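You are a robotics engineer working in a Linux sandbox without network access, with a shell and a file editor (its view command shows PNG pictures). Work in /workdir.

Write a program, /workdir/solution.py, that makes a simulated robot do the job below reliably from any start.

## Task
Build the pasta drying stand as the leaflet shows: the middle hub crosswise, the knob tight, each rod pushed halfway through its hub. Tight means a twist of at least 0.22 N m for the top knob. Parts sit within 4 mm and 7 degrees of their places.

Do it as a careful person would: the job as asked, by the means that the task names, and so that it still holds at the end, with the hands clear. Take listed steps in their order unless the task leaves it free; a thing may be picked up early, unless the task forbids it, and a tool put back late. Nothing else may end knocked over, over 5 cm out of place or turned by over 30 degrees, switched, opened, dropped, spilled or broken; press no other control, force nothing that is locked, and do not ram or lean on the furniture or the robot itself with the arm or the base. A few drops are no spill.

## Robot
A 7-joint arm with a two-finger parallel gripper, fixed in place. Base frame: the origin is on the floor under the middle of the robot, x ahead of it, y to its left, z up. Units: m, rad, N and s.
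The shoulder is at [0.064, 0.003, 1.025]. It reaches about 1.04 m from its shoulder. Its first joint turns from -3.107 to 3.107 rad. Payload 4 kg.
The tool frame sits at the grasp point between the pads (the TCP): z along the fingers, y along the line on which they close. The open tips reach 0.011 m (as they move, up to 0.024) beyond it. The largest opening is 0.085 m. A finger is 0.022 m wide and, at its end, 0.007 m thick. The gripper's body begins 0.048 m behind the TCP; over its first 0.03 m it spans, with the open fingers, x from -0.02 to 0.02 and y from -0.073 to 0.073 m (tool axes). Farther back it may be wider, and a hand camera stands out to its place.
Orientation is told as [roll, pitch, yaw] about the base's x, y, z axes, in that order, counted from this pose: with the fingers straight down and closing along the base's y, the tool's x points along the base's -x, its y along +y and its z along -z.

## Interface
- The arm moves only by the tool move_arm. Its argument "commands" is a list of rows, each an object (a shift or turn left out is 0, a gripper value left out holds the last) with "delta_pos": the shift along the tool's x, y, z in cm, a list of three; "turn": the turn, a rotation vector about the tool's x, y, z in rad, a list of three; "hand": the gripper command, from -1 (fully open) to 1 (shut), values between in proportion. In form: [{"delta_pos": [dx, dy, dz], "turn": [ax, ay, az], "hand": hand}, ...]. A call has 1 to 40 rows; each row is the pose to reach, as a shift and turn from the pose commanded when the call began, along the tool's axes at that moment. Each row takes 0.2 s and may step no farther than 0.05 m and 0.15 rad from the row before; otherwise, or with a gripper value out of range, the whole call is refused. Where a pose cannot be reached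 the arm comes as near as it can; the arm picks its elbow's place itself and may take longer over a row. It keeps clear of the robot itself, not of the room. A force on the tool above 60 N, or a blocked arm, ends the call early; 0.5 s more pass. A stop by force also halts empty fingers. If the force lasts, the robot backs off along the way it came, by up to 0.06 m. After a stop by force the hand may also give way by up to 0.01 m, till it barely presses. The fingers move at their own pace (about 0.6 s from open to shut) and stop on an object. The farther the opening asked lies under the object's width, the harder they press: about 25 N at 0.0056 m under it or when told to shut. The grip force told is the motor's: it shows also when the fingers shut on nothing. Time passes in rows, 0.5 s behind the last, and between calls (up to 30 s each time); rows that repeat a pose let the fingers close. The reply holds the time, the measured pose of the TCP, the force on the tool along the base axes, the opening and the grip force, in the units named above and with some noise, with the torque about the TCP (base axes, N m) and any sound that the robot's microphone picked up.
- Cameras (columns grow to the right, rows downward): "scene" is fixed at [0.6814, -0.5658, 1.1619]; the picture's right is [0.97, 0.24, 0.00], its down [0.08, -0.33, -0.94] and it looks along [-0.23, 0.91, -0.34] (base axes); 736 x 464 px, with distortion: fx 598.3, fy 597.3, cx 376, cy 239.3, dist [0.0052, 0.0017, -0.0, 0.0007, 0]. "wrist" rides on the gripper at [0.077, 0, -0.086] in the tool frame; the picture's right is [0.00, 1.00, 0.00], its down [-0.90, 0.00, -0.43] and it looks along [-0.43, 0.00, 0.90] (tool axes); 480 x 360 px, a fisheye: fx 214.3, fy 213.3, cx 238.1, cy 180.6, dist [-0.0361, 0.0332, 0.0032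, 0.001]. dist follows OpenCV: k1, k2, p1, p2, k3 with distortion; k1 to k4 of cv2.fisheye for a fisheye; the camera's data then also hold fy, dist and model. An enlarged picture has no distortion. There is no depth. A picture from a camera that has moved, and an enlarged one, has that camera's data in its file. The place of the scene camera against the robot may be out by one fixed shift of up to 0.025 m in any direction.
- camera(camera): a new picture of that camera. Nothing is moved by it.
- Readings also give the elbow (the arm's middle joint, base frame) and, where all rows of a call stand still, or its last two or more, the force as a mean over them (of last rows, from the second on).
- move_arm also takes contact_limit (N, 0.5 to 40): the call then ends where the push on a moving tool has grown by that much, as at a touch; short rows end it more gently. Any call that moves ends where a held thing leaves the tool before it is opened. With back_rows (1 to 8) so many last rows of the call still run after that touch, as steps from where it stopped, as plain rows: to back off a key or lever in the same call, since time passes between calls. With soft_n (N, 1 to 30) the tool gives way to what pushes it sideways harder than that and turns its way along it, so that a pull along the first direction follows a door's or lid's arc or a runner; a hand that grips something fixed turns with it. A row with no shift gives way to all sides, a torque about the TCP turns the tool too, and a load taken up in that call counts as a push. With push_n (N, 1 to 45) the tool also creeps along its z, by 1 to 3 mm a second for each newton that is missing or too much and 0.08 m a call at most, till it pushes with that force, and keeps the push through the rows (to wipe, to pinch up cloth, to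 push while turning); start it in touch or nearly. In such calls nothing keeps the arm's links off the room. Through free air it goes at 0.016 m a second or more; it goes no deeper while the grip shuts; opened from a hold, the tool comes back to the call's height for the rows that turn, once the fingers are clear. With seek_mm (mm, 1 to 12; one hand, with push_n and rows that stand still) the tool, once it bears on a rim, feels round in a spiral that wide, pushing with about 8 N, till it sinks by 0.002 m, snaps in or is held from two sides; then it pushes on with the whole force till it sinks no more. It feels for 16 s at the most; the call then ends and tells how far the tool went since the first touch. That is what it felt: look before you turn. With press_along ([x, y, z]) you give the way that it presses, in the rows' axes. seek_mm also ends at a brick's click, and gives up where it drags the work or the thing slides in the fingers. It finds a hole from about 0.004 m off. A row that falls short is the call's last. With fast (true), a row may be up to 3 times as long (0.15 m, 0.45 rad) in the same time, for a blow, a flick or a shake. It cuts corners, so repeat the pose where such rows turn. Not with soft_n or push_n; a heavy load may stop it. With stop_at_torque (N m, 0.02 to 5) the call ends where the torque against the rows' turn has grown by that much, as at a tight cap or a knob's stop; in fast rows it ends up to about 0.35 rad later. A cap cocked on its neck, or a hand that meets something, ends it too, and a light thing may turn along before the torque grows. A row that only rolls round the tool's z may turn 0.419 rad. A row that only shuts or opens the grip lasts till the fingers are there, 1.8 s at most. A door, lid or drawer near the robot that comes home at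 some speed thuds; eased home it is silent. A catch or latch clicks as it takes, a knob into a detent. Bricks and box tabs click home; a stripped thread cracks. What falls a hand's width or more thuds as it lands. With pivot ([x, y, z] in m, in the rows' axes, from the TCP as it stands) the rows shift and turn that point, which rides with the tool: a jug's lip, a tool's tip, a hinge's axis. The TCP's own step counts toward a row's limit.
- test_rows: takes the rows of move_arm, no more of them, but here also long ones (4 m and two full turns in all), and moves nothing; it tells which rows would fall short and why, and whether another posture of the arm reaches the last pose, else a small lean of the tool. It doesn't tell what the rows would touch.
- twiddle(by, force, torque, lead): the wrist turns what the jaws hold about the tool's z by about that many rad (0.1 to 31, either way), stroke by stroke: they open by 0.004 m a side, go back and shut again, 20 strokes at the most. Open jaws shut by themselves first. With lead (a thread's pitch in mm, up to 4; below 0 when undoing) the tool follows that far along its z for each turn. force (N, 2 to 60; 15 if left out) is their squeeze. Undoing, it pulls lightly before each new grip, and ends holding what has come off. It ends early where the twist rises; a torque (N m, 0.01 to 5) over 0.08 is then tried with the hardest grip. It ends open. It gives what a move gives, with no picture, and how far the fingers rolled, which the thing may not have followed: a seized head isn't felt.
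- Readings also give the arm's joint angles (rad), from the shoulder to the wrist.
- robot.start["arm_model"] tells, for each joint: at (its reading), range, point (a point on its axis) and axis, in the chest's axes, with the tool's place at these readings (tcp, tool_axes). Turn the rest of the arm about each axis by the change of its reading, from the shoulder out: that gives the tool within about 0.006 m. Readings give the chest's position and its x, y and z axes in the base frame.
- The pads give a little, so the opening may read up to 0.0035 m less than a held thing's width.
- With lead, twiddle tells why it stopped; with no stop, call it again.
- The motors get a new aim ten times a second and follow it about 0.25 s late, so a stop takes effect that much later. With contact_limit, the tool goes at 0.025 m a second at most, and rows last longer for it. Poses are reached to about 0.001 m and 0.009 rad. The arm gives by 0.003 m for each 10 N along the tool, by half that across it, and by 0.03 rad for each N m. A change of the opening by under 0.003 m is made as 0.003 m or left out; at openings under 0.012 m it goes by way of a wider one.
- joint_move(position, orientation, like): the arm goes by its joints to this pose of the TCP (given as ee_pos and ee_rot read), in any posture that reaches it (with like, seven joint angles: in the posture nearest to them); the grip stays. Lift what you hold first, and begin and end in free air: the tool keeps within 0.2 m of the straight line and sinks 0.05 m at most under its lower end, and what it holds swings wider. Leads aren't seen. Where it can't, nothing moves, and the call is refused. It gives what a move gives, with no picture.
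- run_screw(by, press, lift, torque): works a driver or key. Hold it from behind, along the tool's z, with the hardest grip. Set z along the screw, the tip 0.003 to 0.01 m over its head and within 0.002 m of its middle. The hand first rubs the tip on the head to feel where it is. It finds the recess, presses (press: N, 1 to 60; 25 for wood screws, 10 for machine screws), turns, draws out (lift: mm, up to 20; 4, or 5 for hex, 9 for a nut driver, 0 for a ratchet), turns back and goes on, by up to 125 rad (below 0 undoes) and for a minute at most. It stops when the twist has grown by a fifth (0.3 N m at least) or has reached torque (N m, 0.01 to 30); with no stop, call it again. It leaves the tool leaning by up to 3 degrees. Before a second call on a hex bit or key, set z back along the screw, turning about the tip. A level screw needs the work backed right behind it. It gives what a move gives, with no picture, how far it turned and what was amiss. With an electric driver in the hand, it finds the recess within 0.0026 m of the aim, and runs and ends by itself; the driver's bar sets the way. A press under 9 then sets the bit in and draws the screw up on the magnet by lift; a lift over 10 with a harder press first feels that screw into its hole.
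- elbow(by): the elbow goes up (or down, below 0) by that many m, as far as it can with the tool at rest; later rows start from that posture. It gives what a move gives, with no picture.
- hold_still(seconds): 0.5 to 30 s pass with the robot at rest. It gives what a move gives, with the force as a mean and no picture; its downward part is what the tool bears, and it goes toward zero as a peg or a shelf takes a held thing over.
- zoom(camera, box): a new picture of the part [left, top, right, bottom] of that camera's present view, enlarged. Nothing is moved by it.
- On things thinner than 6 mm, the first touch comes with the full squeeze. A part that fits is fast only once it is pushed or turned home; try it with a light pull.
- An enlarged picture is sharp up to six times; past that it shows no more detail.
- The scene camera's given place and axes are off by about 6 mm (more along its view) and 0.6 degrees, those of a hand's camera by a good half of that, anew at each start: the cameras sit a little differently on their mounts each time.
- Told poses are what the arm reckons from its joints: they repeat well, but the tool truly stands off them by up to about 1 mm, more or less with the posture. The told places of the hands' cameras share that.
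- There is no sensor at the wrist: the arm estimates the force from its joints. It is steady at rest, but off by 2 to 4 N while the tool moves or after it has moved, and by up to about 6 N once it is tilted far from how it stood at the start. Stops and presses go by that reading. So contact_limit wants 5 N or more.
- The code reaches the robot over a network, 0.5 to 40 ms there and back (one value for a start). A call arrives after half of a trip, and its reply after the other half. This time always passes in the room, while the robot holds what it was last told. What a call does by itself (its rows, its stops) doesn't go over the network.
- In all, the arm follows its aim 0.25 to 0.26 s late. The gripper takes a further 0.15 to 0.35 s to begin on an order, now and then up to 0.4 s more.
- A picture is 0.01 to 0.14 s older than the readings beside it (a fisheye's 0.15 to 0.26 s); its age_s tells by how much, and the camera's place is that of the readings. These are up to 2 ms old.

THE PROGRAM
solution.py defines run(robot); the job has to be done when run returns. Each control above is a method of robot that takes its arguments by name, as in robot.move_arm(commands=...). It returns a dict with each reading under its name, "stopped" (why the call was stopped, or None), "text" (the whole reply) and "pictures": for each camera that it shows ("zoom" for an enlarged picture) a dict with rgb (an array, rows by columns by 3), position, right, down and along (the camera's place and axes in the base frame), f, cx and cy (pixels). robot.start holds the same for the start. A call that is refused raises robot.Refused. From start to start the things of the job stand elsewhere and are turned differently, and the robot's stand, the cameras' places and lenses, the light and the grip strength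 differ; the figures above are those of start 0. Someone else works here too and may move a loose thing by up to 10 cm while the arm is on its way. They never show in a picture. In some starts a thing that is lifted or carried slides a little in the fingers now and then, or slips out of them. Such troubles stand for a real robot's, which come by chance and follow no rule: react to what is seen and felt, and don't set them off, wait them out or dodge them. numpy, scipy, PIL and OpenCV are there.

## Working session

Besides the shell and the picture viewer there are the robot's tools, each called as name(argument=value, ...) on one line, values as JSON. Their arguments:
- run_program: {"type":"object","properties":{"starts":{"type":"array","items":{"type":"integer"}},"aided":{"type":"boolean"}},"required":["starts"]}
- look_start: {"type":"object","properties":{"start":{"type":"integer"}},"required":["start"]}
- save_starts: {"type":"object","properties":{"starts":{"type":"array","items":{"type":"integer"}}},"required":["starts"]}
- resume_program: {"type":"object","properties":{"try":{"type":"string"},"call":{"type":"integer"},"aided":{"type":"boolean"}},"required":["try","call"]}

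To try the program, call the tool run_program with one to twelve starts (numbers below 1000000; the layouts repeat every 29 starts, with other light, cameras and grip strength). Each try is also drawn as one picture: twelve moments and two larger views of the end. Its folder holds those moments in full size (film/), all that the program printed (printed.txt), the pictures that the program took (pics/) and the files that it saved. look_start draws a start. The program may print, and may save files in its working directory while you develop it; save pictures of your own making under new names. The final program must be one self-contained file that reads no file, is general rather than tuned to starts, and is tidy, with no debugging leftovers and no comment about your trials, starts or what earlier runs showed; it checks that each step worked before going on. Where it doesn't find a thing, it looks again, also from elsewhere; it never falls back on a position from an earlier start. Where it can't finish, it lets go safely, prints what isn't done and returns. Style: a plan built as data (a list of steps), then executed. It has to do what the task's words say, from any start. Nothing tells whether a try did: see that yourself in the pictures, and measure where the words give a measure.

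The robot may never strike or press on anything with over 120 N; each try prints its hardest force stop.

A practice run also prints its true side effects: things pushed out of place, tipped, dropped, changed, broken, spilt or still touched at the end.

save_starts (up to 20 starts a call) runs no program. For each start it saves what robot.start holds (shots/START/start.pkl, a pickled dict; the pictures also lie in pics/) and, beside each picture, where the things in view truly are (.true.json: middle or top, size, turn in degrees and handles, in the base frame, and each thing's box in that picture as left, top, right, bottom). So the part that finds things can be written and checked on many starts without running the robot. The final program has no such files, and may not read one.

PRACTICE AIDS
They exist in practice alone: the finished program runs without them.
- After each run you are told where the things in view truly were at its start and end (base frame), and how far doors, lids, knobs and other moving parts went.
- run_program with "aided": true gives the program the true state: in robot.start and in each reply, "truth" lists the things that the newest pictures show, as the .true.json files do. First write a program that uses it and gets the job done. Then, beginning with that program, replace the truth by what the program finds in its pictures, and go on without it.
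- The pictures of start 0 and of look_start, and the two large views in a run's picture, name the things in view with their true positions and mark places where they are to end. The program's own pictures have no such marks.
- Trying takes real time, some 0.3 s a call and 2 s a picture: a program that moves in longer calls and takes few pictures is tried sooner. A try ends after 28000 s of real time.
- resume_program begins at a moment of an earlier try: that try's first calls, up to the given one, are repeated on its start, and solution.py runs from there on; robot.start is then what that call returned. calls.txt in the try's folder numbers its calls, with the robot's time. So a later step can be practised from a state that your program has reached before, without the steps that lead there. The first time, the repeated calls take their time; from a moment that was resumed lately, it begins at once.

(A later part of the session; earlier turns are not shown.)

run_program(starts=[1030,1032,230,213,210,310,311,312,313,314,315,316], aided=true)

```text
start 1030: the program ran to its end; ended at 1130 s after 700 calls; force stops 0; side effects: none; picture: runs/039_start1030/film.png
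truly, at the start (base frame, m): marble foot middle [0.438, 0.39, 0.89], turned 125.0 degrees; collar middle [0.398, 0.196, 0.77], turned 169.0 degrees; hub middle [0.164, 0.437, 0.766], turned -40.0 degrees; collar middle [0.266, 0.28, 0.77], turned -96.0 degrees; hub middle [0.227, 0.501, 0.766], turned -46.0 degrees; collar middle [0.21, 0.619, 0.77], turned -127.0 degrees; hub middle [0.319, 0.643, 0.766], turned -63.0 degrees; drying rod middle [0.565, 0.183, 0.771], turned -45.0 degrees; drying rod middle [0.591, 0.157, 0.771], turned -45.0 degrees; drying rod middle [0.617, 0.131, 0.771], turned -45.0 degrees; drying rod middle [0.643, 0.104, 0.771], turned -45.0 degrees; drying rod middle [0.669, 0.078, 0.771], turned -45.0 degrees; drying rod middle [0.695, 0.052, 0.771], turned -45.0 degrees; top knob middle [0.343, 0.242, 0.769], turned 135.0 degrees; pasta board middle [0.439, 0.309, 0.756], turned -45.0 degrees
truly, at the end (base frame, m): marble foot middle [0.438, 0.39, 0.89], turned 125.0 degrees; collar middle [0.438, 0.39, 0.84], turned -145.0 degrees; hub middle [0.438, 0.39, 0.872], turned -56.0 degrees; collar middle [0.438, 0.39, 0.968], turned -56.0 degrees; hub middle [0.438, 0.39, 0.936], turned -146.0 degrees; collar middle [0.438, 0.39, 0.904], turned -146.0 degrees; hub middle [0.438, 0.39, 1.0], turned -56.0 degrees; drying rod middle [0.426, 0.406, 0.871], turned -55.0 degrees; drying rod middle [0.449, 0.373, 0.871], turned -56.0 degrees; drying rod middle [0.454, 0.401, 0.935], turned 35.0 degrees; drying rod middle [0.422, 0.378, 0.935], turned 35.0 degrees; drying rod middle [0.426, 0.406, 0.999], turned -55.0 degrees; drying rod middle [0.449, 0.373, 0.999], turned -56.0 degrees; top knob middle [0.438, 0.39, 1.031], turned 76.0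 degrees; pasta board middle [0.439, 0.309, 0.756], turned -45.0 degrees
put the lowest hub on the post: the stand is not where it was
put the middle hub on the post, crosswise: the fingers did not close on the part
The stand is built.

start 1032: the program ran to its end; ended at 1185 s after 719 calls; force stops 0; side effects: none; picture: runs/039_start1032/film.png
truly, at the start (base frame, m): marble foot middle [0.559, 0.339, 0.89], turned 142.0 degrees; collar middle [0.352, 0.276, 0.77], turned -16.0 degrees; hub middle [0.228, 0.445, 0.766], turned -40.0 degrees; collar middle [0.459, 0.453, 0.77], turned 9.0 degrees; hub middle [0.291, 0.509, 0.766], turned -46.0 degrees; collar middle [0.441, 0.552, 0.77], turned -58.0 degrees; hub middle [0.317, 0.605, 0.766], turned -72.0 degrees; drying rod middle [0.631, 0.194, 0.771], turned -45.0 degrees; drying rod middle [0.657, 0.168, 0.771], turned -45.0 degrees; drying rod middle [0.684, 0.142, 0.771], turned -45.0 degrees; drying rod middle [0.71, 0.116, 0.771], turned -45.0 degrees; drying rod middle [0.736, 0.09, 0.771], turned -45.0 degrees; drying rod middle [0.763, 0.064, 0.771], turned -45.0 degrees; top knob middle [0.319, 0.379, 0.769], turned 118.0 degrees; pasta board middle [0.504, 0.319, 0.756], turned -45.0 degrees
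truly, at the end (base frame, m): marble foot middle [0.559, 0.339, 0.89], turned 142.0 degrees; collar middle [0.559, 0.339, 0.84], turned -38.0 degrees; hub middle [0.558, 0.339, 0.872], turned 142.0 degrees; collar middle [0.559, 0.339, 0.904], turned -38.0 degrees; hub middle [0.558, 0.339, 0.936], turned 52.0 degrees; collar middle [0.559, 0.339, 0.968], turned -37.0 degrees; hub middle [0.559, 0.339, 1.0], turned 142.0 degrees; drying rod middle [0.574, 0.326, 0.871], turned -38.0 degrees; drying rod middle [0.543, 0.352, 0.871], turned -38.0 degrees; drying rod middle [0.546, 0.323, 0.935], turned -129.0 degrees; drying rod middle [0.571, 0.355, 0.935], turned -128.0 degrees; drying rod middle [0.574, 0.326, 0.999], turned -39.0 degrees; drying rod middle [0.543, 0.351, 0.999], turned -37.0 degrees; top knob middle [0.559, 0.339, 1.031], turned 90.0 degrees; pasta board middle [0.504, 0.319, 0.756], turned -45.0 degrees
The stand is built.

start 230: the program ran to its end; ended at 1272 s after 762 calls; force stops 0; side effects: none; picture: runs/039_start230/film.png
truly, at the start (base frame, m): marble foot middle [0.29, 0.339, 0.89], turned -50.0 degrees; collar middle [0.078, 0.684, 0.77], turned 35.0 degrees; hub middle [0.064, 0.532, 0.766], turned -40.0 degrees; collar middle [0.093, 0.581, 0.77], turned -108.0 degrees; hub middle [0.285, 0.596, 0.766], turned 85.0 degrees; collar middle [-0.014, 0.584, 0.77], turned -173.0 degrees; hub middle [0.237, 0.691, 0.766], turned 167.0 degrees; drying rod middle [0.467, 0.281, 0.771], turned -45.0 degrees; drying rod middle [0.494, 0.255, 0.771], turned -45.0 degrees; drying rod middle [0.52, 0.229, 0.771], turned -45.0 degrees; drying rod middle [0.546, 0.203, 0.771], turned -45.0 degrees; drying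 rod middle [0.573, 0.177, 0.771], turned -45.0 degrees; drying rod middle [0.599, 0.151, 0.771], turned -45.0 degrees; top knob middle [0.146, 0.389, 0.769], turned 163.0 degrees
truly, at the end (base frame, m): marble foot middle [0.29, 0.339, 0.89], turned -50.0 degrees; collar middle [0.289, 0.339, 0.904], turned 38.0 degrees; hub middle [0.29, 0.339, 0.936], turned -140.0 degrees; collar middle [0.29, 0.339, 0.84], turned -140.0 degrees; hub middle [0.29, 0.339, 0.872], turned 130.0 degrees; collar middle [0.289, 0.339, 0.968], turned 130.0 degrees; hub middle [0.29, 0.339, 1.0], turned 130.0 degrees; drying rod middle [0.277, 0.355, 0.871], turned -50.0 degrees; drying rod middle [0.303, 0.324, 0.871], turned -50.0 degrees; drying rod middle [0.305, 0.353, 0.935], turned 39.0 degrees; drying rod middle [0.274, 0.327, 0.935], turned 40.0 degrees; drying rod middle [0.276, 0.355, 0.999], turned -50.0 degrees; drying rod middle [0.303, 0.324, 0.999], turned -50.0 degrees; top knob middle [0.29, 0.339, 1.031], turned 137.0 degrees; pasta board middle [0.341, 0.407, 0.756], turned -45.0 degrees
push the first rod of the lowest hub halfway through: the rod has slid too far in the fingers
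The stand is built.

start 213: the program ran to its end; ended at 1159 s after 697 calls; force stops 0; side effects: none; picture: runs/039_start213/film.png
truly, at the start (base frame, m): marble foot middle [0.327, 0.515, 0.89], turned 46.0 degrees; collar middle [0.289, 0.392, 0.77], turned 155.0 degrees; hub middle [0.081, 0.527, 0.766], turned -40.0 degrees; collar middle [0.26, 0.616, 0.77], turned -159.0 degrees; hub middle [0.145, 0.59, 0.766], turned -46.0 degrees; collar middle [0.537, 0.388, 0.77], turned -100.0 degrees; hub middle [0.16, 0.701, 0.766], turned 22.0 degrees; drying rod middle [0.483, 0.274, 0.771], turned -45.0 degrees; drying rod middle [0.509, 0.247, 0.771], turned -45.0 degrees; drying rod middle [0.535, 0.221, 0.771], turned -45.0 degrees; drying rod middle [0.561, 0.195, 0.771], turned -45.0 degrees; drying rod middle [0.588, 0.169, 0.771], turned -45.0 degrees; drying rod middle [0.614, 0.143, 0.771], turned -45.0 degrees; top knob middle [0.184, 0.39, 0.769], turned 160.0 degrees; pasta board middle [0.357, 0.4, 0.756], turned -45.0 degrees; pasta stand leaflet middle [0.54, 0.582, 0.873], turned -45.0 degrees
truly, at the end (base frame, m): marble foot middle [0.327, 0.515, 0.89], turned 46.0 degrees; collar middle [0.327, 0.515, 0.84], turned 135.0 degrees; hub middle [0.326, 0.515, 0.936], turned -134.0 degrees; collar middle [0.327, 0.515, 0.968], turned -135.0 degrees; hub middle [0.327, 0.515, 0.872], turned -45.0 degrees; collar middle [0.326, 0.515, 0.904], turned -45.0 degrees; hub middle [0.327, 0.515, 1.0], turned 136.0 degrees; drying rod middle [0.312, 0.53, 0.871], turned -45.0 degrees; drying rod middle [0.341, 0.501, 0.871], turned -45.0 degrees; drying rod middle [0.341, 0.529, 0.935], turned 45.0 degrees;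 drying rod middle [0.313, 0.501, 0.935], turned 46.0 degrees; drying rod middle [0.313, 0.529, 0.999], turned -44.0 degrees; drying rod middle [0.342, 0.501, 0.999], turned -44.0 degrees; top knob middle [0.327, 0.515, 1.031], turned 112.0 degrees; pasta board middle [0.357, 0.4, 0.756], turned -45.0 degrees
The stand is built.

start 210: the program ran to its end; ended at 1157 s after 718 calls; force stops 0; side effects: none; picture: runs/039_start210/film.png
truly, at the start (base frame, m): marble foot middle [0.476, 0.416, 0.89], turned -156.0 degrees; collar middle [0.305, 0.395, 0.77], turned 22.0 degrees; hub middle [0.152, 0.527, 0.766], turned -40.0 degrees; collar middle [0.116, 0.618, 0.77], turned 168.0 degrees; hub middle [0.216, 0.59, 0.766], turned -46.0 degrees; collar middle [0.223, 0.684, 0.77], turned -118.0 degrees; hub middle [0.32, 0.722, 0.766], turned -21.0 degrees; drying rod middle [0.554, 0.274, 0.771], turned -45.0 degrees; drying rod middle [0.58, 0.247, 0.771], turned -45.0 degrees; drying rod middle [0.606, 0.221, 0.771], turned -45.0 degrees; drying rod middle [0.632, 0.195, 0.771], turned -45.0 degrees; drying rod middle [0.658, 0.169, 0.771], turned -45.0 degrees; drying rod middle [0.684, 0.143, 0.771], turned -45.0 degrees; top knob middle [0.426, 0.205, 0.769], turned 37.0 degrees; pasta board middle [0.428, 0.4, 0.756], turned -45.0 degrees
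truly, at the end (base frame, m): marble foot middle [0.476, 0.417, 0.89], turned -156.0 degrees; collar middle [0.476, 0.417, 0.84], turned 25.0 degrees; hub middle [0.476, 0.416, 0.936], turned -157.0 degrees; collar middle [0.476, 0.417, 0.968], turned 115.0 degrees; hub middle [0.477, 0.416, 0.872], turned -66.0 degrees; collar middle [0.476, 0.416, 0.904], turned -157.0 degrees; hub middle [0.476, 0.416, 1.0], turned -66.0 degrees; drying rod middle [0.469, 0.435, 0.871], turned -65.0 degrees; drying rod middle [0.484, 0.398, 0.871], turned -65.0 degrees; drying rod middle [0.494, 0.424, 0.935], turned 23.0 degrees; drying rod middle [0.458, 0.408, 0.935], turned 23.0 degrees; drying rod middle [0.468, 0.435, 0.999], turned -66.0 degrees; drying rod middle [0.485, 0.398, 0.999], turned -66.0 degrees; top knob middle [0.476, 0.417, 1.031], turned -2.0 degrees; pasta board middle [0.428, 0.4, 0.756], turned -45.0 degrees
The stand is built.

start 310: the program ran to its end; ended at 1200 s after 721 calls; force stops 0; side effects: none; picture: runs/039_start310/film.png
truly, at the start (base frame, m): marble foot middle [0.373, 0.431, 0.89], turned 101.0 degrees; collar middle [0.263, 0.277, 0.77], turned -29.0 degrees; hub middle [0.046, 0.562, 0.766], turned -40.0 degrees; collar middle [0.064, 0.67, 0.77], turned 132.0 degrees; hub middle [0.11, 0.626, 0.766], turned -46.0 degrees; collar middle [0.186, 0.752, 0.77], turned 169.0 degrees; hub middle [0.233, 0.694, 0.766], turned 40.0 degrees; drying rod middle [0.448, 0.309, 0.771], turned -45.0 degrees; drying rod middle [0.474, 0.283, 0.771], turned -45.0 degrees; drying rod middle [0.5, 0.257, 0.771], turned -45.0 degrees; drying rod middle [0.526, 0.231, 0.771], turned -45.0 degrees; drying rod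 middle [0.552, 0.204, 0.771], turned -45.0 degrees; drying rod middle [0.578, 0.178, 0.771], turned -45.0 degrees; top knob middle [0.165, 0.419, 0.769], turned -125.0 degrees; pasta board middle [0.322, 0.435, 0.756], turned -45.0 degrees
truly, at the end (base frame, m): marble foot middle [0.373, 0.431, 0.89], turned 101.0 degrees; collar middle [0.372, 0.43, 0.84], turned 11.0 degrees; hub middle [0.372, 0.43, 1.0], turned -79.0 degrees; collar middle [0.372, 0.431, 0.968], turned 101.0 degrees; hub middle [0.372, 0.431, 0.936], turned -170.0 degrees; collar middle [0.373, 0.431, 0.904], turned 101.0 degrees; hub middle [0.373, 0.43, 0.872], turned 99.0 degrees; drying rod middle [0.369, 0.45, 0.871], turned -81.0 degrees; drying rod middle [0.376, 0.41, 0.871], turned -81.0 degrees; drying rod middle [0.393, 0.435, 0.935], turned 10.0 degrees; drying rod middle [0.353, 0.427, 0.935], turned 11.0 degrees; drying rod middle [0.367, 0.449, 0.999], turned -79.0 degrees; drying rod middle [0.375, 0.41, 0.999], turned -79.0 degrees; top knob middle [0.373, 0.431, 1.031], turned -172.0 degrees; pasta board middle [0.322, 0.435, 0.756], turned -45.0 degrees
The stand is built.

start 311: the program ran to its end; ended at 1212 s after 736 calls; force stops 0; side effects: none; picture: runs/039_start311/film.png
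truly, at the start (base frame, m): marble foot middle [0.376, 0.48, 0.89], turned 127.0 degrees; collar middle [0.221, 0.8, 0.77], turned -67.0 degrees; hub middle [0.098, 0.574, 0.766], turned -40.0 degrees; collar middle [0.208, 0.574, 0.77], turned 50.0 degrees; hub middle [0.162, 0.638, 0.766], turned -46.0 degrees; collar middle [0.033, 0.633, 0.77], turned -165.0 degrees; hub middle [0.223, 0.675, 0.766], turned -86.0 degrees; drying rod middle [0.498, 0.318, 0.771], turned -45.0 degrees; drying rod middle [0.524, 0.292, 0.771], turned -45.0 degrees; drying rod middle [0.55, 0.266, 0.771], turned -45.0 degrees; drying rod middle [0.576, 0.239, 0.771], turned -45.0 degrees; drying rod middle [0.602, 0.213, 0.771], turned -45.0 degrees; drying rod middle [0.628, 0.187, 0.771], turned -45.0 degrees; top knob middle [0.191, 0.478, 0.769], turned -106.0 degrees
truly, at the end (base frame, m): marble foot middle [0.376, 0.48, 0.89], turned 127.0 degrees; collar middle [0.376, 0.48, 0.968], turned -53.0 degrees; hub middle [0.376, 0.48, 1.0], turned -53.0 degrees; collar middle [0.376, 0.481, 0.84], turned 37.0 degrees; hub middle [0.376, 0.48, 0.936], turned -147.0 degrees; collar middle [0.376, 0.48, 0.904], turned 127.0 degrees; hub middle [0.376, 0.48, 0.872], turned -53.0 degrees; drying rod middle [0.364, 0.496, 0.871], turned -53.0 degrees; drying rod middle [0.387, 0.464, 0.871], turned -54.0 degrees; drying rod middle [0.393, 0.491, 0.935], turned 33.0 degrees; drying rod middle [0.359, 0.468, 0.935], turned 33.0 degrees; drying rod middle [0.363, 0.495, 0.999], turned -52.0 degrees; drying rod middle [0.387, 0.464, 0.999], turned -55.0 degrees; top knob middle [0.376, 0.48, 1.031], turned -135.0 degrees; pasta board middle [0.373, 0.445, 0.756], turned -45.0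 degrees
The stand is built.

start 312: the program ran to its end; ended at 1223 s after 746 calls; force stops 0; side effects: none; picture: runs/039_start312/film.png
truly, at the start (base frame, m): marble foot middle [0.397, 0.387, 0.89], turned -136.0 degrees; collar middle [0.235, 0.327, 0.77], turned 27.0 degrees; hub middle [0.144, 0.45, 0.766], turned -118.0 degrees; collar middle [0.376, 0.631, 0.758], turned 162.0 degrees; hub middle [0.334, 0.562, 0.766], turned 80.0 degrees; collar middle [0.26, 0.595, 0.77], turned -129.0 degrees; hub middle [0.31, 0.661, 0.766], turned 86.0 degrees; drying rod middle [0.554, 0.203, 0.771], turned -45.0 degrees; drying rod middle [0.58, 0.177, 0.771], turned -45.0 degrees; drying rod middle [0.606, 0.151, 0.771], turned -45.0 degrees; drying rod middle [0.632, 0.124, 0.771], turned -45.0 degrees; drying rod middle [0.658, 0.098, 0.771], turned -45.0 degrees; drying rod middle [0.684, 0.072, 0.771], turned -45.0 degrees; top knob middle [0.366, 0.211, 0.769], turned -179.0 degrees; pasta board middle [0.428, 0.329, 0.756], turned -45.0 degrees
truly, at the end (base frame, m): marble foot middle [0.397, 0.387, 0.89], turned -136.0 degrees; collar middle [0.396, 0.387, 0.84], turned 43.0 degrees; hub middle [0.396, 0.386, 1.0], turned -47.0 degrees; collar middle [0.397, 0.387, 0.968], turned 133.0 degrees; hub middle [0.396, 0.386, 0.872], turned 133.0 degrees; collar middle [0.396, 0.387, 0.904], turned -137.0 degrees; hub middle [0.396, 0.387, 0.936], turned 44.0 degrees; drying rod middle [0.382, 0.4, 0.871], turned -47.0 degrees; drying rod middle [0.41, 0.371, 0.871], turned -47.0 degrees; drying rod middle [0.411, 0.401, 0.935], turned 43.0 degrees; drying rod middle [0.382, 0.373, 0.935], turned 44.0 degrees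; drying rod middle [0.382, 0.4, 0.999], turned -47.0 degrees; drying rod middle [0.408, 0.37, 0.999], turned -47.0 degrees; top knob middle [0.397, 0.387, 1.031], turned 163.0 degrees; pasta board middle [0.428, 0.329, 0.756], turned -45.0 degrees
push the second rod of the middle hub halfway through: the rod has slid too far in the fingers
push the first rod of the top hub halfway through: the rod has slid too far in the fingers
The stand is built.

start 313: the program ran to its end; ended at 1123 s after 698 calls; force stops 0; side effects: none; picture: runs/039_start313/film.png
truly, at the start (base frame, m): marble foot middle [0.486, 0.433, 0.89], turned 141.0 degrees; collar middle [0.316, 0.374, 0.77], turned -66.0 degrees; hub middle [0.223, 0.527, 0.766], turned -40.0 degrees; collar middle [0.43, 0.57, 0.77], turned -15.0 degrees; hub middle [0.286, 0.59, 0.766], turned -46.0 degrees; collar middle [0.376, 0.584, 0.77], turned 173.0 degrees; hub middle [0.339, 0.699, 0.766], turned 138.0 degrees; drying rod middle [0.624, 0.274, 0.771], turned -45.0 degrees; drying rod middle [0.651, 0.247, 0.771], turned -45.0 degrees; drying rod middle [0.677, 0.221, 0.771], turned -45.0 degrees; drying rod middle [0.703, 0.195, 0.771], turned -45.0 degrees; drying rod middle [0.729, 0.169, 0.771], turned -45.0 degrees; drying rod middle [0.755, 0.143, 0.771], turned -45.0 degrees; top knob middle [0.455, 0.248, 0.769], turned -121.0 degrees; pasta board middle [0.499, 0.4, 0.756], turned -45.0 degrees
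truly, at the end (base frame, m): marble foot middle [0.486, 0.434, 0.89], turned 141.0 degrees; collar middle [0.485, 0.434, 0.84], turned -129.0 degrees; hub middle [0.486, 0.433, 0.872], turned 143.0 degrees; collar middle [0.485, 0.433, 0.904], turned -39.0 degrees; hub middle [0.486, 0.434, 0.936], turned 51.0 degrees; collar middle [0.486, 0.434, 0.968], turned 140.0 degrees; hub middle [0.486, 0.434, 1.0], turned 141.0 degrees; drying rod middle [0.501, 0.421, 0.871], turned -37.0 degrees; drying rod middle [0.47, 0.445, 0.871], turned -37.0 degrees; drying rod middle [0.474, 0.418, 0.935], turned -130.0 degrees; drying rod middle [0.5, 0.449, 0.935], turned -129.0 degrees; drying rod middle [0.47, 0.447, 0.999], turned -39.0 degrees; drying rod middle [0.501, 0.422, 0.999], turned -40.0 degrees; top knob middle [0.486, 0.434, 1.031], turned -149.0 degrees
The stand is built.

start 314: the program ran to its end; ended at 1146 s after 706 calls; force stops 0; side effects: none; picture: runs/039_start314/film.png
truly, at the start (base frame, m): marble foot middle [0.499, 0.371, 0.89], turned 112.0 degrees; collar middle [0.321, 0.704, 0.77], turned -109.0 degrees; hub middle [0.168, 0.469, 0.766], turned 97.0 degrees; collar middle [0.235, 0.396, 0.77], turned -91.0 degrees; hub middle [0.251, 0.555, 0.766], turned -46.0 degrees; collar middle [0.278, 0.359, 0.77], turned -154.0 degrees; hub middle [0.365, 0.648, 0.766], turned 88.0 degrees; drying rod middle [0.589, 0.238, 0.771], turned -45.0 degrees; drying rod middle [0.615, 0.212, 0.771], turned -45.0 degrees; drying rod middle [0.641, 0.186, 0.771], turned -45.0 degrees; drying rod middle [0.668, 0.16, 0.771], turned -45.0 degrees; drying rod middle [0.694, 0.134, 0.771], turned -45.0 degrees; drying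 rod middle [0.72, 0.107, 0.771], turned -45.0 degrees; top knob middle [0.339, 0.301, 0.769], turned 32.0 degrees; pasta board middle [0.463, 0.364, 0.756], turned -45.0 degrees
truly, at the end (base frame, m): marble foot middle [0.499, 0.37, 0.89], turned 112.0 degrees; collar middle [0.5, 0.37, 0.968], turned -161.0 degrees; hub middle [0.5, 0.37, 1.0], turned 111.0 degrees; collar middle [0.499, 0.371, 0.904], turned -68.0 degrees; hub middle [0.5, 0.37, 0.872], turned -68.0 degrees; collar middle [0.499, 0.371, 0.84], turned -158.0 degrees; hub middle [0.499, 0.37, 0.936], turned 22.0 degrees; drying rod middle [0.492, 0.388, 0.871], turned -68.0 degrees; drying rod middle [0.507, 0.351, 0.871], turned -68.0 degrees; drying rod middle [0.517, 0.378, 0.935], turned 22.0 degrees; drying rod middle [0.481, 0.363, 0.935], turned 22.0 degrees; drying rod middle [0.493, 0.389, 0.999], turned -68.0 degrees; drying rod middle [0.507, 0.351, 0.999], turned -69.0 degrees; top knob middle [0.499, 0.37, 1.031], turned -10.0 degrees; pasta board middle [0.463, 0.364, 0.756], turned -45.0 degrees
The stand is built.

start 315: the program ran to its end; ended at 1136 s after 694 calls; force stops 0; side effects: none; picture: runs/039_start315/film.png
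truly, at the start (base frame, m): marble foot middle [0.323, 0.427, 0.89], turned -122.0 degrees; collar middle [0.194, 0.628, 0.77], turned 92.0 degrees; hub middle [0.02, 0.471, 0.766], turned -16.0 degrees; collar middle [0.138, 0.589, 0.77], turned 130.0 degrees; hub middle [0.099, 0.554, 0.766], turned -46.0 degrees; collar middle [0.488, 0.361, 0.77], turned -173.0 degrees; hub middle [0.123, 0.682, 0.766], turned -102.0 degrees; drying rod middle [0.438, 0.239, 0.771], turned -45.0 degrees; drying rod middle [0.464, 0.213, 0.771], turned -45.0 degrees; drying rod middle [0.49, 0.187, 0.771], turned -45.0 degrees; drying rod middle [0.517, 0.161, 0.771], turned -45.0 degrees; drying rod middle [0.543, 0.135, 0.771], turned -45.0 degrees; drying rod middle [0.569, 0.109, 0.771], turned -45.0 degrees; top knob middle [0.269, 0.246, 0.769], turned 161.0 degrees; pasta board middle [0.311, 0.364, 0.756], turned -45.0 degrees; pasta stand leaflet middle [0.505, 0.547, 0.873], turned -45.0 degrees
truly, at the end (base frame, m): marble foot middle [0.323, 0.427, 0.89], turned -122.0 degrees; collar middle [0.322, 0.427, 0.904], turned 58.0 degrees; hub middle [0.323, 0.427, 0.872], turned -33.0 degrees; collar middle [0.323, 0.427, 0.968], turned 147.0 degrees; hub middle [0.322, 0.427, 1.0], turned -33.0 degrees; collar middle [0.323, 0.427, 0.84], turned -123.0 degrees; hub middle [0.323, 0.427, 0.936], turned -124.0 degrees; drying rod middle [0.306, 0.438, 0.871], turned -32.0 degrees; drying rod middle [0.34, 0.415, 0.871], turned -33.0 degrees; drying rod middle [0.334, 0.444, 0.935], turned 56.0 degrees; drying rod middle [0.312, 0.411, 0.935], turned 56.0 degrees; drying rod middle [0.305, 0.437, 0.999], turned -33.0 degrees; drying rod middle [0.339, 0.415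, 0.999], turned -33.0 degrees; top knob middle [0.323, 0.427, 1.031], turned 127.0 degrees; pasta board middle [0.311, 0.365, 0.756], turned -45.0 degrees
The stand is built.

start 316: the program ran to its end; ended at 1287 s after 784 calls; force stops 0; side effects: none; picture: runs/039_start316/film.png
truly, at the start (base frame, m): marble foot middle [0.371, 0.428, 0.89], turned 0.0 degrees; collar middle [0.308, 0.281, 0.77], turned 116.0 degrees; hub middle [0.081, 0.527, 0.766], turned -40.0 degrees; collar middle [0.214, 0.354, 0.77], turned -11.0 degrees; hub middle [0.179, 0.626, 0.766], turned -99.0 degrees; collar middle [0.175, 0.486, 0.77], turned 167.0 degrees; hub middle [0.161, 0.738, 0.766], turned 25.0 degrees; drying rod middle [0.483, 0.274, 0.771], turned -45.0 degrees; drying rod middle [0.509, 0.247, 0.771], turned -45.0 degrees; drying rod middle [0.535, 0.221, 0.771], turned -45.0 degrees; drying rod middle [0.561, 0.195, 0.771], turned -45.0 degrees; drying rod middle [0.588, 0.169, 0.771], turned -45.0 degrees; drying rod middle [0.614, 0.143, 0.771], turned -45.0 degrees; top knob middle [0.358, 0.211, 0.769], turned -61.0 degrees
truly, at the end (base frame, m): marble foot middle [0.371, 0.428, 0.89], turned -1.0 degrees; collar middle [0.372, 0.428, 0.84], turned 88.0 degrees; hub middle [0.371, 0.429, 0.936], turned 179.0 degrees; collar middle [0.372, 0.429, 0.904], turned -2.0 degrees; hub middle [0.372, 0.428, 0.872], turned -90.0 degrees; collar middle [0.371, 0.428, 0.968], turned 179.0 degrees; hub middle [0.371, 0.428, 1.0], turned 89.0 degrees; drying rod middle [0.371, 0.449, 0.871], turned -90.0 degrees; drying rod middle [0.372, 0.408, 0.871], turned -90.0 degrees; drying rod middle [0.391, 0.429, 0.935], turned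 -1.0 degrees; drying rod middle [0.351, 0.429, 0.935], turned -1.0 degrees; drying rod middle [0.371, 0.448, 0.999], turned -91.0 degrees; drying rod middle [0.37, 0.408, 0.999], turned -91.0 degrees; top knob middle [0.371, 0.428, 1.031], turned -92.0 degrees; pasta board middle [0.357, 0.399, 0.756], turned -45.0 degrees
put the lowest hub on the post: the part slipped out of the fingers
push the second rod of the top hub halfway through: the part slipped out of the fingers
The stand is built.
```

```bash
cd /workdir && ls runs/039_start1030 && grep -n -B14 -A12 TROUBLE runs/039_start1030/log.txt | cut -c1-220 | head -120
```

```text
calls.txt
film
film.png
log.txt
pics
printed.txt
q.txt
solution.py
views.pkl
68- 117.9 #86   fit v28 collar 0.78 [439.1 392.2 841.1] moved [-0.8  0.7 -0.4] [ 0.1 -0.1 -0.1] err [1.1 2.2 1.1] tilt 0
69- 117.9 #86  carry_out ===== put the lowest hub on the post (real 221)
70- 117.9 #86   fetch 
71- 117.9 #86    search 
72- 119.4 #87    go [184 423 833] [140   0  20]
73- 130.3 #92    look_again 
74- 131.3 #94     fit v29 hub 0.98 [164.3 439.1 766.9] moved [-1.   0.8  0.1] [0. 0. 0.] err [0.3 2.1 0.9] tilt 0
75- 131.3 #94    go [183 423 834] [140   0  20]
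76- 132.4 #95    close_on hub [168 436 782] [140   0  20] w 0.040 cost 0.33
77- 138.8 #98   go [ 478  338 1067] [125   0  20]
78- 145.1 #102   measure_hold 
79- 146.1 #104   hold v30 hub 0.92 [ 474.8  342.8 1049.8] moved [ 0.1 -0.4 -1.2] [-0.2 -0.2  0. ] err [ 0.8  0.8 -0.2] tilt 0
80- 146.1 #104   measure_stand 
81- 146.1 #105    fit v31 foot 0.60 [440.5 389.9 753.5] moved [ 0.6 -1.6  0. ] [0.  0.  1.3] err [ 2.5 -0.1  1.5] tilt 0
82: 146.1 #105    TROUBLE the stand is not where it was
83- 146.1 #105   find_stand_again 
84- 146.1 #105    go [ 475  345 1096] [126   0  11]
85- 150.2 #108    best/1 v32 foot 0.86 [438.8 390.5 753.5] moved [-1.  -0.9  0. ] [0. 0. 0.] err [0.8 0.5 1.5] tilt 0
86- 150.2 #109    best/9 v33 foot 0.83 [440.  390.3 753.5] moved [ 1.1 -0.2  0. ] [0. 0. 0.] err [2.  0.3 1.5] tilt 0
87- 150.2 #109   fetch 
88- 150.2 #109   go [ 478  337 1068] [126   0  20]
89- 152.4 #110   measure_hold 
90- 153.4 #112   hold v34 hub 0.93 [ 474.8  341.4 1050.6] moved [-0.   0.1  0.1] [-0.  -0.1 -0.1] err [ 0.8  0.4 -0.4] tilt 0
91- 153.4 #112   measure_stand 
92- 153.4 #113    fit v35 foot 0.63 [439.9 390.2 753.5] moved [-0.1 -0.2  0. ] [ 0.   0.  -0.4] err [1.9 0.2 1.5] tilt 0
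93- 153.4 #113   go [ 443  386 1065] [125   0  20]
94- 166.3 #121   release 
--
109- 196.9 #146   measure_stand 
110- 196.9 #147    fit v39 foot 0.79 [439.1 390.5 753.5] moved [-0.9  0.4  0. ] [0.  0.  0.2] err [1.1 0.5 1.5] tilt 0
111- 196.9 #147   go [ 441  388 1063] [125   0  21]
112- 206.4 #151   release 
113- 208.9 #153   go [502 304 947] [125   0  43]
114- 211.4 #156   fit v40 collar 0.93 [439.  389.8 904.7] moved [-0.  -0.7 -0.8] [-0.2 -0.2 -0.9] err [ 1.  -0.2  0.7] tilt 0
115- 211.4 #156  carry_out ===== put the middle hub on the post, crosswise (real 367)
116- 211.4 #156   fetch 
117- 211.4 #156    search 
118- 212.8 #157    go [246 485 834] [134   0  20]
119- 218.2 #161    look_again 
120- 219.3 #163     fit v41 hub 0.97 [228.2 502.3 767.1] moved [-0.5  0.2 -0.1] [ 0.   0.  -0.1] err [1.2 1.3 1.1] tilt 0
121- 219.3 #163    go [245 485 834] [134   0  20]
122- 220.4 #164    close_on hub [232 498 782] [134   0  20] w 0.040 cost 0.34
123: 227.2 #168     TROUBLE the fingers did not close on the part
124- 227.2 #168   fetch 
125- 227.2 #168    search 
126- 227.2 #168     go [ 277  477 1054] [134   0  25]
127- 230.0 #170     scan 
128- 231.1 #173      identify v43 hub 0.98 [267.1 569.7 766.8] moved [-7.9  9.9 -8.7] [  0.    0.  130.7] err [2.1 1.7 0.8] tilt 0
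129- 231.1 #173    go [283 551 833] [131   0  20]
130- 234.6 #175    look_again 
131- 235.6 #177     fit v44 hub 0.97 [266.2 569.8 767.2] moved [-1.   0.2  0.4] [ 0.  0. -0.] err [1.2 1.8 1.2] tilt 0
132- 235.6 #177    go [282 551 834] [131   0  20]
133- 236.7 #178    close_on hub [270 566 782] [131   0  20] w 0.040 cost 0.33
134- 242.1 #181   go [ 385  352 1066] [35  0 20]
135- 248.0 #184   measure_hold 
```

```bash
cd /workdir && for s in 230 312; do echo == $s; grep -n -B16 -A3 TROUBLE runs/039_start$s/log.txt | cut -c1-220 | head -60; done
```

```text
== 230
303- 642.7 #342     fit v88 rod 0.16 [137.4 237.  936.5] moved [-0.1  0.2  0.9] [ 0. -0.  0.] err [ 3.4  2.  -4.5] tilt 100 ends [-14.5   5.5]
304- 642.7 #342     fit v88 rod 0.15 [137.6 237.  935.9] moved [0.1 0.2 0.3] [-0.3  0.3 -0.1] err [ 3.6  2.  -5.1] tilt 100 ends [-9.5 -0.7]
305- 642.7 #342     fit v88 rod 0.14 [137.4 236.8 935.8] moved [-0.1 -0.   0.2] [ 0.3 -0.3  0.1] err [ 3.4  1.8 -5.2] tilt 100 ends [-0.7 -9.8]
306- 642.7 #342     fit v88 rod 0.12 [137.5 236.8 935.5] moved [-0. -0. -0.] [ 0.1 -0.1  0. ] err [ 3.5  1.8 -5.5] tilt 100 ends [  5.2 -16.2]
307- 642.7 #342     fit v88 rod 0.16 [137.4 236.9 935.9] moved [-0.   0.1  0.3] [ 0.1 -0.1  0. ] err [ 3.4  1.9 -5.1] tilt 100 ends [ 12.3 -22.6]
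308- 642.7 #342     fit v88 rod 0.18 [137.4 237.  936.3] moved [-0.1  0.2  0.8] [ 0.2 -0.3  0.1] err [ 3.4  2.  -4.7] tilt 100 ends [ 18.4 -27.7]
309- 642.7 #342     fit v88 rod 0.28 [137.3 236.8 935.9] moved [-0.2 -0.   0.4] [ 0.1 -0.1  0. ] err [ 3.3  1.8 -5.1] tilt 100 ends [ 11.6 -21.8]
310- 642.7 #342     fit v88 rod 0.45 [137.  236.9 936.9] moved [-0.5  0.   1.4] [ 0.5 -0.6  0.2] err [ 3.   1.9 -4.1] tilt 100 ends [  4.1 -12.2]
311- 642.7 #342     fit v88 rod 0.50 [136.8 236.5 936.2] moved [-0.6 -0.3  0.6] [-0.7  0.8 -0.2] err [ 2.8  1.5 -4.8] tilt 100 ends [  1.1 -10.7]
312- 642.7 #342     fit v88 rod 0.44 [136.7 236.4 936.1] moved [-0.8 -0.4  0.5] [ 0.4 -0.5  0.1] err [ 2.7  1.4 -4.9] tilt 100 ends [-9.9  0. ]
313- 642.7 #342     fit v88 rod 0.41 [136.6 236.5 936.9] moved [-0.9 -0.3  1.4] [-0.7  0.8 -0.2] err [ 2.6  1.5 -4.1] tilt 100 ends [-11.8   3.7]
314- 642.7 #342     fit v88 rod 0.30 [137.3 236.6 935.2] moved [-0.2 -0.2 -0.3] [-0.2  0.2 -0.1] err [ 3.3  1.6 -5.8] tilt 100 ends [-21.8  10.3]
315- 642.7 #342     fit v88 rod 0.27 [137.4 236.7 935.4] moved [-0.1 -0.1 -0.1] [-0.1  0.1 -0. ] err [ 3.4  1.7 -5.6] tilt 100 ends [-28.4  17.3]
316- 642.7 #342     fit v88 rod 0.22 [137.5 236.8 935.5] moved [ 0.  -0.  -0.1] [-0.3  0.4 -0.1] err [ 3.5  1.8 -5.5] tilt 100 ends [-34.  23.]
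317- 642.7 #342     best/11 v88 rod 0.46 [137.3 240.  948.4] moved [3.6 3.8 1.4] [ 0.9 -1.1  0.1] err [3.3 5.  7.4] tilt 100 ends [ 27.7 -13. ]
318- 642.7 #342     best/11 v88 rod 0.93 [134.6 236.1 941.1] moved [-0.1  0.2 -0.1] [ 0.  -0.  -0.1] err [0.6 1.1 0.1] tilt 100 ends [ 0.9 -0.7]
319: 642.7 #342    TROUBLE the rod has slid too far in the fingers
320- 642.7 #342   start_rod 
321- 642.7 #342    fetch 
322- 642.7 #342     set_down 
== 312
856- 872.4 #514     fit v129 rod 0.10 [ 506.1  241.1 1001.1] moved [-0.   0.2  0.4] [-0.3 -0.2  0. ] err [-2.9  3.1  2.1] tilt 106 ends [ 5.4 -2.1]
857- 872.4 #514     fit v129 rod 0.09 [ 506.1  241.1 1001.2] moved [-0.   0.2  0.5] [-0.4 -0.4  0. ] err [-2.9  3.1  2.2] tilt 106 ends [11.7 -8.4]
858- 872.4 #514     fit v129 rod 0.11 [ 506.   241.1 1000.6] moved [-0.1  0.2 -0.1] [-0.1 -0.1 -0. ] err [-3.   3.1  1.6] tilt 106 ends [ 19.2 -16.9]
859- 872.4 #514     fit v129 rod 0.11 [ 506.   241.1 1000.1] moved [-0.1  0.2 -0.7] [0.2 0.2 0. ] err [-3.   3.1  1.1] tilt 106 ends [ 26.5 -25.4]
860- 872.4 #514     fit v129 rod 0.12 [ 506.1  241.  1001. ] moved [0.  0.  0.3] [-0. -0.  0.] err [-2.9  3.   2. ] tilt 106 ends [ 33.6 -30.6]
861- 872.4 #514     fit v129 rod 0.12 [ 506.1  241.  1001.1] moved [0.  0.  0.4] [-0.3 -0.3  0. ] err [-2.9  3.   2.1] tilt 106 ends [ 39.8 -36.6]
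862- 872.4 #514     fit v129 rod 0.14 [ 506.2  241.1 1001.7] moved [0.1 0.2 1. ] [0.3 0.2 0. ] err [-2.8  3.1  2.7] tilt 106 ends [ 34.1 -29.8]
863- 872.4 #514     fit v129 rod 0.12 [ 506.2  240.7 1000.8] moved [ 0.1 -0.2  0.1] [-0.3 -0.3 -0. ] err [-2.8  2.7  1.8] tilt 106 ends [ 28.2 -25.6]
864- 872.4 #514     fit v129 rod 0.17 [506.  241.  999.9] moved [-0.1  0.1 -0.8] [ 0.4  0.4 -0. ] err [-3.   3.   0.9] tilt 106 ends [ 17.9 -17. ]
865- 872.4 #514     fit v129 rod 0.23 [ 506.1  240.9 1000.5] moved [-0.  -0.  -0.2] [ 0.1  0.1 -0. ] err [-2.9  2.9  1.5] tilt 106 ends [ 12.6 -10.6]
866- 872.4 #514     fit v129 rod 0.85 [ 506.4  240.4 1001.9] moved [ 0.3 -0.5  1.2] [1.6 1.5 0. ] err [-2.6  2.4  2.9] tilt 106 ends [2.5 2.4]
867- 872.4 #514     fit v129 rod 0.85 [ 506.4  240.4 1001.9] moved [ 0.3 -0.6  1.2] [-0.5 -0.5 -0. ] err [-2.6  2.4  2.9] tilt 106 ends [2.5 2.4]
868- 872.4 #514     fit v129 rod 0.44 [ 506.   241.  1000.1] moved [-0.1  0.  -0.6] [-1.4 -1.3 -0. ] err [-3.   3.   1.1] tilt 106 ends [-3.3  4.6]
869- 872.4 #514     fit v129 rod 0.18 [505.9 241.3 999.7] moved [-0.3  0.4 -1. ] [-0.2 -0.2 -0. ] err [-3.1  3.3  0.7] tilt 106 ends [-14.1  14.4]
870- 872.4 #514     best/11 v129 rod 0.43 [ 516.1  230.2 1012.4] moved [ 6.5 -7.   0.9] [0.3 0.2 0.1] err [ 7.1 -7.8 13.4] tilt 106 ends [ 51.8 -26. ]
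871- 872.4 #514     best/11 v129 rod 0.93 [ 508.8  237.6 1000.9] moved [ 2.4 -2.8 -1.1] [-0.  0. -0.] err [-0.2 -0.4  1.9] tilt 106 ends [1.4 1.3]
872: 872.4 #514    TROUBLE the rod has slid too far in the fingers
873- 872.4 #514   start_rod 
874- 872.4 #514    fetch 
875- 872.4 #514     set_down 
--
1201-1003.1 #597     fit v152 rod 0.18 [ 252.3  275.2 1065.2] moved [0.1 0.1 0. ] [ 0.3 -0.3 -0. ] err [2.3 2.2 5.2] tilt 111 ends [ 19.8 -10.4]
1202-1003.1 #597     fit v152 rod 0.20 [ 252.5  275.6 1065.2] moved [0.3 0.4 0. ] [-0.3  0.3  0. ] err [2.5 2.6 5.2] tilt 111 ends [ 24.6 -15.2]
1203-1003.1 #597     fit v152 rod 0.14 [ 252.5  275.5 1066.9] moved [0.3 0.3 1.8] [-0.1  0.1  0. ] err [2.5 2.5 6.9] tilt 111 ends [ 33.9 -21. ]
1204-1003.1 #597     fit v152 rod 0.13 [ 252.3  275.1 1066.7] moved [ 0.1 -0.   1.5] [-0.1  0.1 -0. ] err [2.3 2.1 6.7] tilt 111 ends [ 40.7 -28.2]
1205-1003.1 #597     fit v152 rod 0.05 [ 252.2  275.1 1065.7] moved [ 0.  -0.   0.5] [-0.  0.  0.] err [2.2 2.1 5.7] tilt 111 ends [ 46.7 -36.4]
1206-1003.1 #597     fit v152 rod 0.06 [ 252.2  275.1 1065.5] moved [ 0.  -0.   0.4] [ 0.1 -0.1 -0. ] err [2.2 2.1 5.5] tilt 111 ends [ 53.1 -43. ]
1207-1003.1 #597     fit v152 rod 0.07 [ 252.2  275.1 1065.4] moved [-0.  -0.   0.2] [ 0. -0. -0.] err [2.2 2.1 5.4] tilt 111 ends [ 46.1 -36.4]
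1208-1003.1 #597     fit v152 rod 0.09 [ 252.2  275.2 1065.2] moved [-0. -0.  0.] [-0.1  0.1  0. ] err [2.2 2.2 5.2] tilt 111 ends [ 39.3 -29.9]
1209-1003.1 #597     fit v152 rod 0.11 [ 252.2  275.2 1064.9] moved [ 0.   0.  -0.3] [-0.1  0.1  0. ] err [2.2 2.2 4.9] tilt 111 ends [ 32.1 -23.3]
1210-1003.1 #597     fit v152 rod 0.14 [ 252.3  275.3 1064.6] moved [ 0.1  0.1 -0.6] [ 0.1 -0.1 -0. ] err [2.3 2.3 4.6] tilt 111 ends [ 24.3 -16. ]
1211-1003.1 #597     fit v152 rod 0.25 [ 252.4  275.6 1063.7] moved [ 0.2  0.4 -1.4] [ 0.2 -0.2 -0. ] err [2.4 2.6 3.7] tilt 111 ends [16.4 -9.9]
1212-1003.1 #597     fit v152 rod 0.37 [ 252.   274.7 1067. ] moved [-0.2 -0.5  1.9] [ 0.5 -0.5 -0. ] err [2.  1.7 7. ] tilt 111 ends [11.8  1.3]
1213-1003.1 #597     fit v152 rod 0.93 [ 252.2  275.6 1063.6] moved [-0.   0.5 -1.6] [ 0.3 -0.3 -0. ] err [2.2 2.6 3.6] tilt 111 ends [2.5 3.6]
1214-1003.1 #597     fit v152 rod 0.93 [ 252.   275.5 1063.5] moved [-0.2  0.3 -1.7] [-1.7  1.7  0. ] err [2.  2.5 3.5] tilt 111 ends [2.4 3.6]
1215-1003.1 #597     best/11 v152 rod 0.37 [ 230.5  254.5 1076.2] moved [-18.1 -17.    0.2] [-0.9  0.9  0.1] err [-19.5 -18.5  16.2] tilt 111 ends [ 61.2 -29.7]
1216-1003.1 #597     best/11 v152 rod 0.96 [ 249.1  272.4 1061.9] moved [-2.9 -3.  -1.6] [-0.  0. -0.] err [-0.9 -0.6  1.9] tilt 111 ends [0.8 1.9]
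1217:1003.1 #597    TROUBLE the rod has slid too far in the fingers
1218-1003.1 #597   start_rod 
1219-1003.1 #597    fetch 
1220-1003.1 #597     set_down 
```

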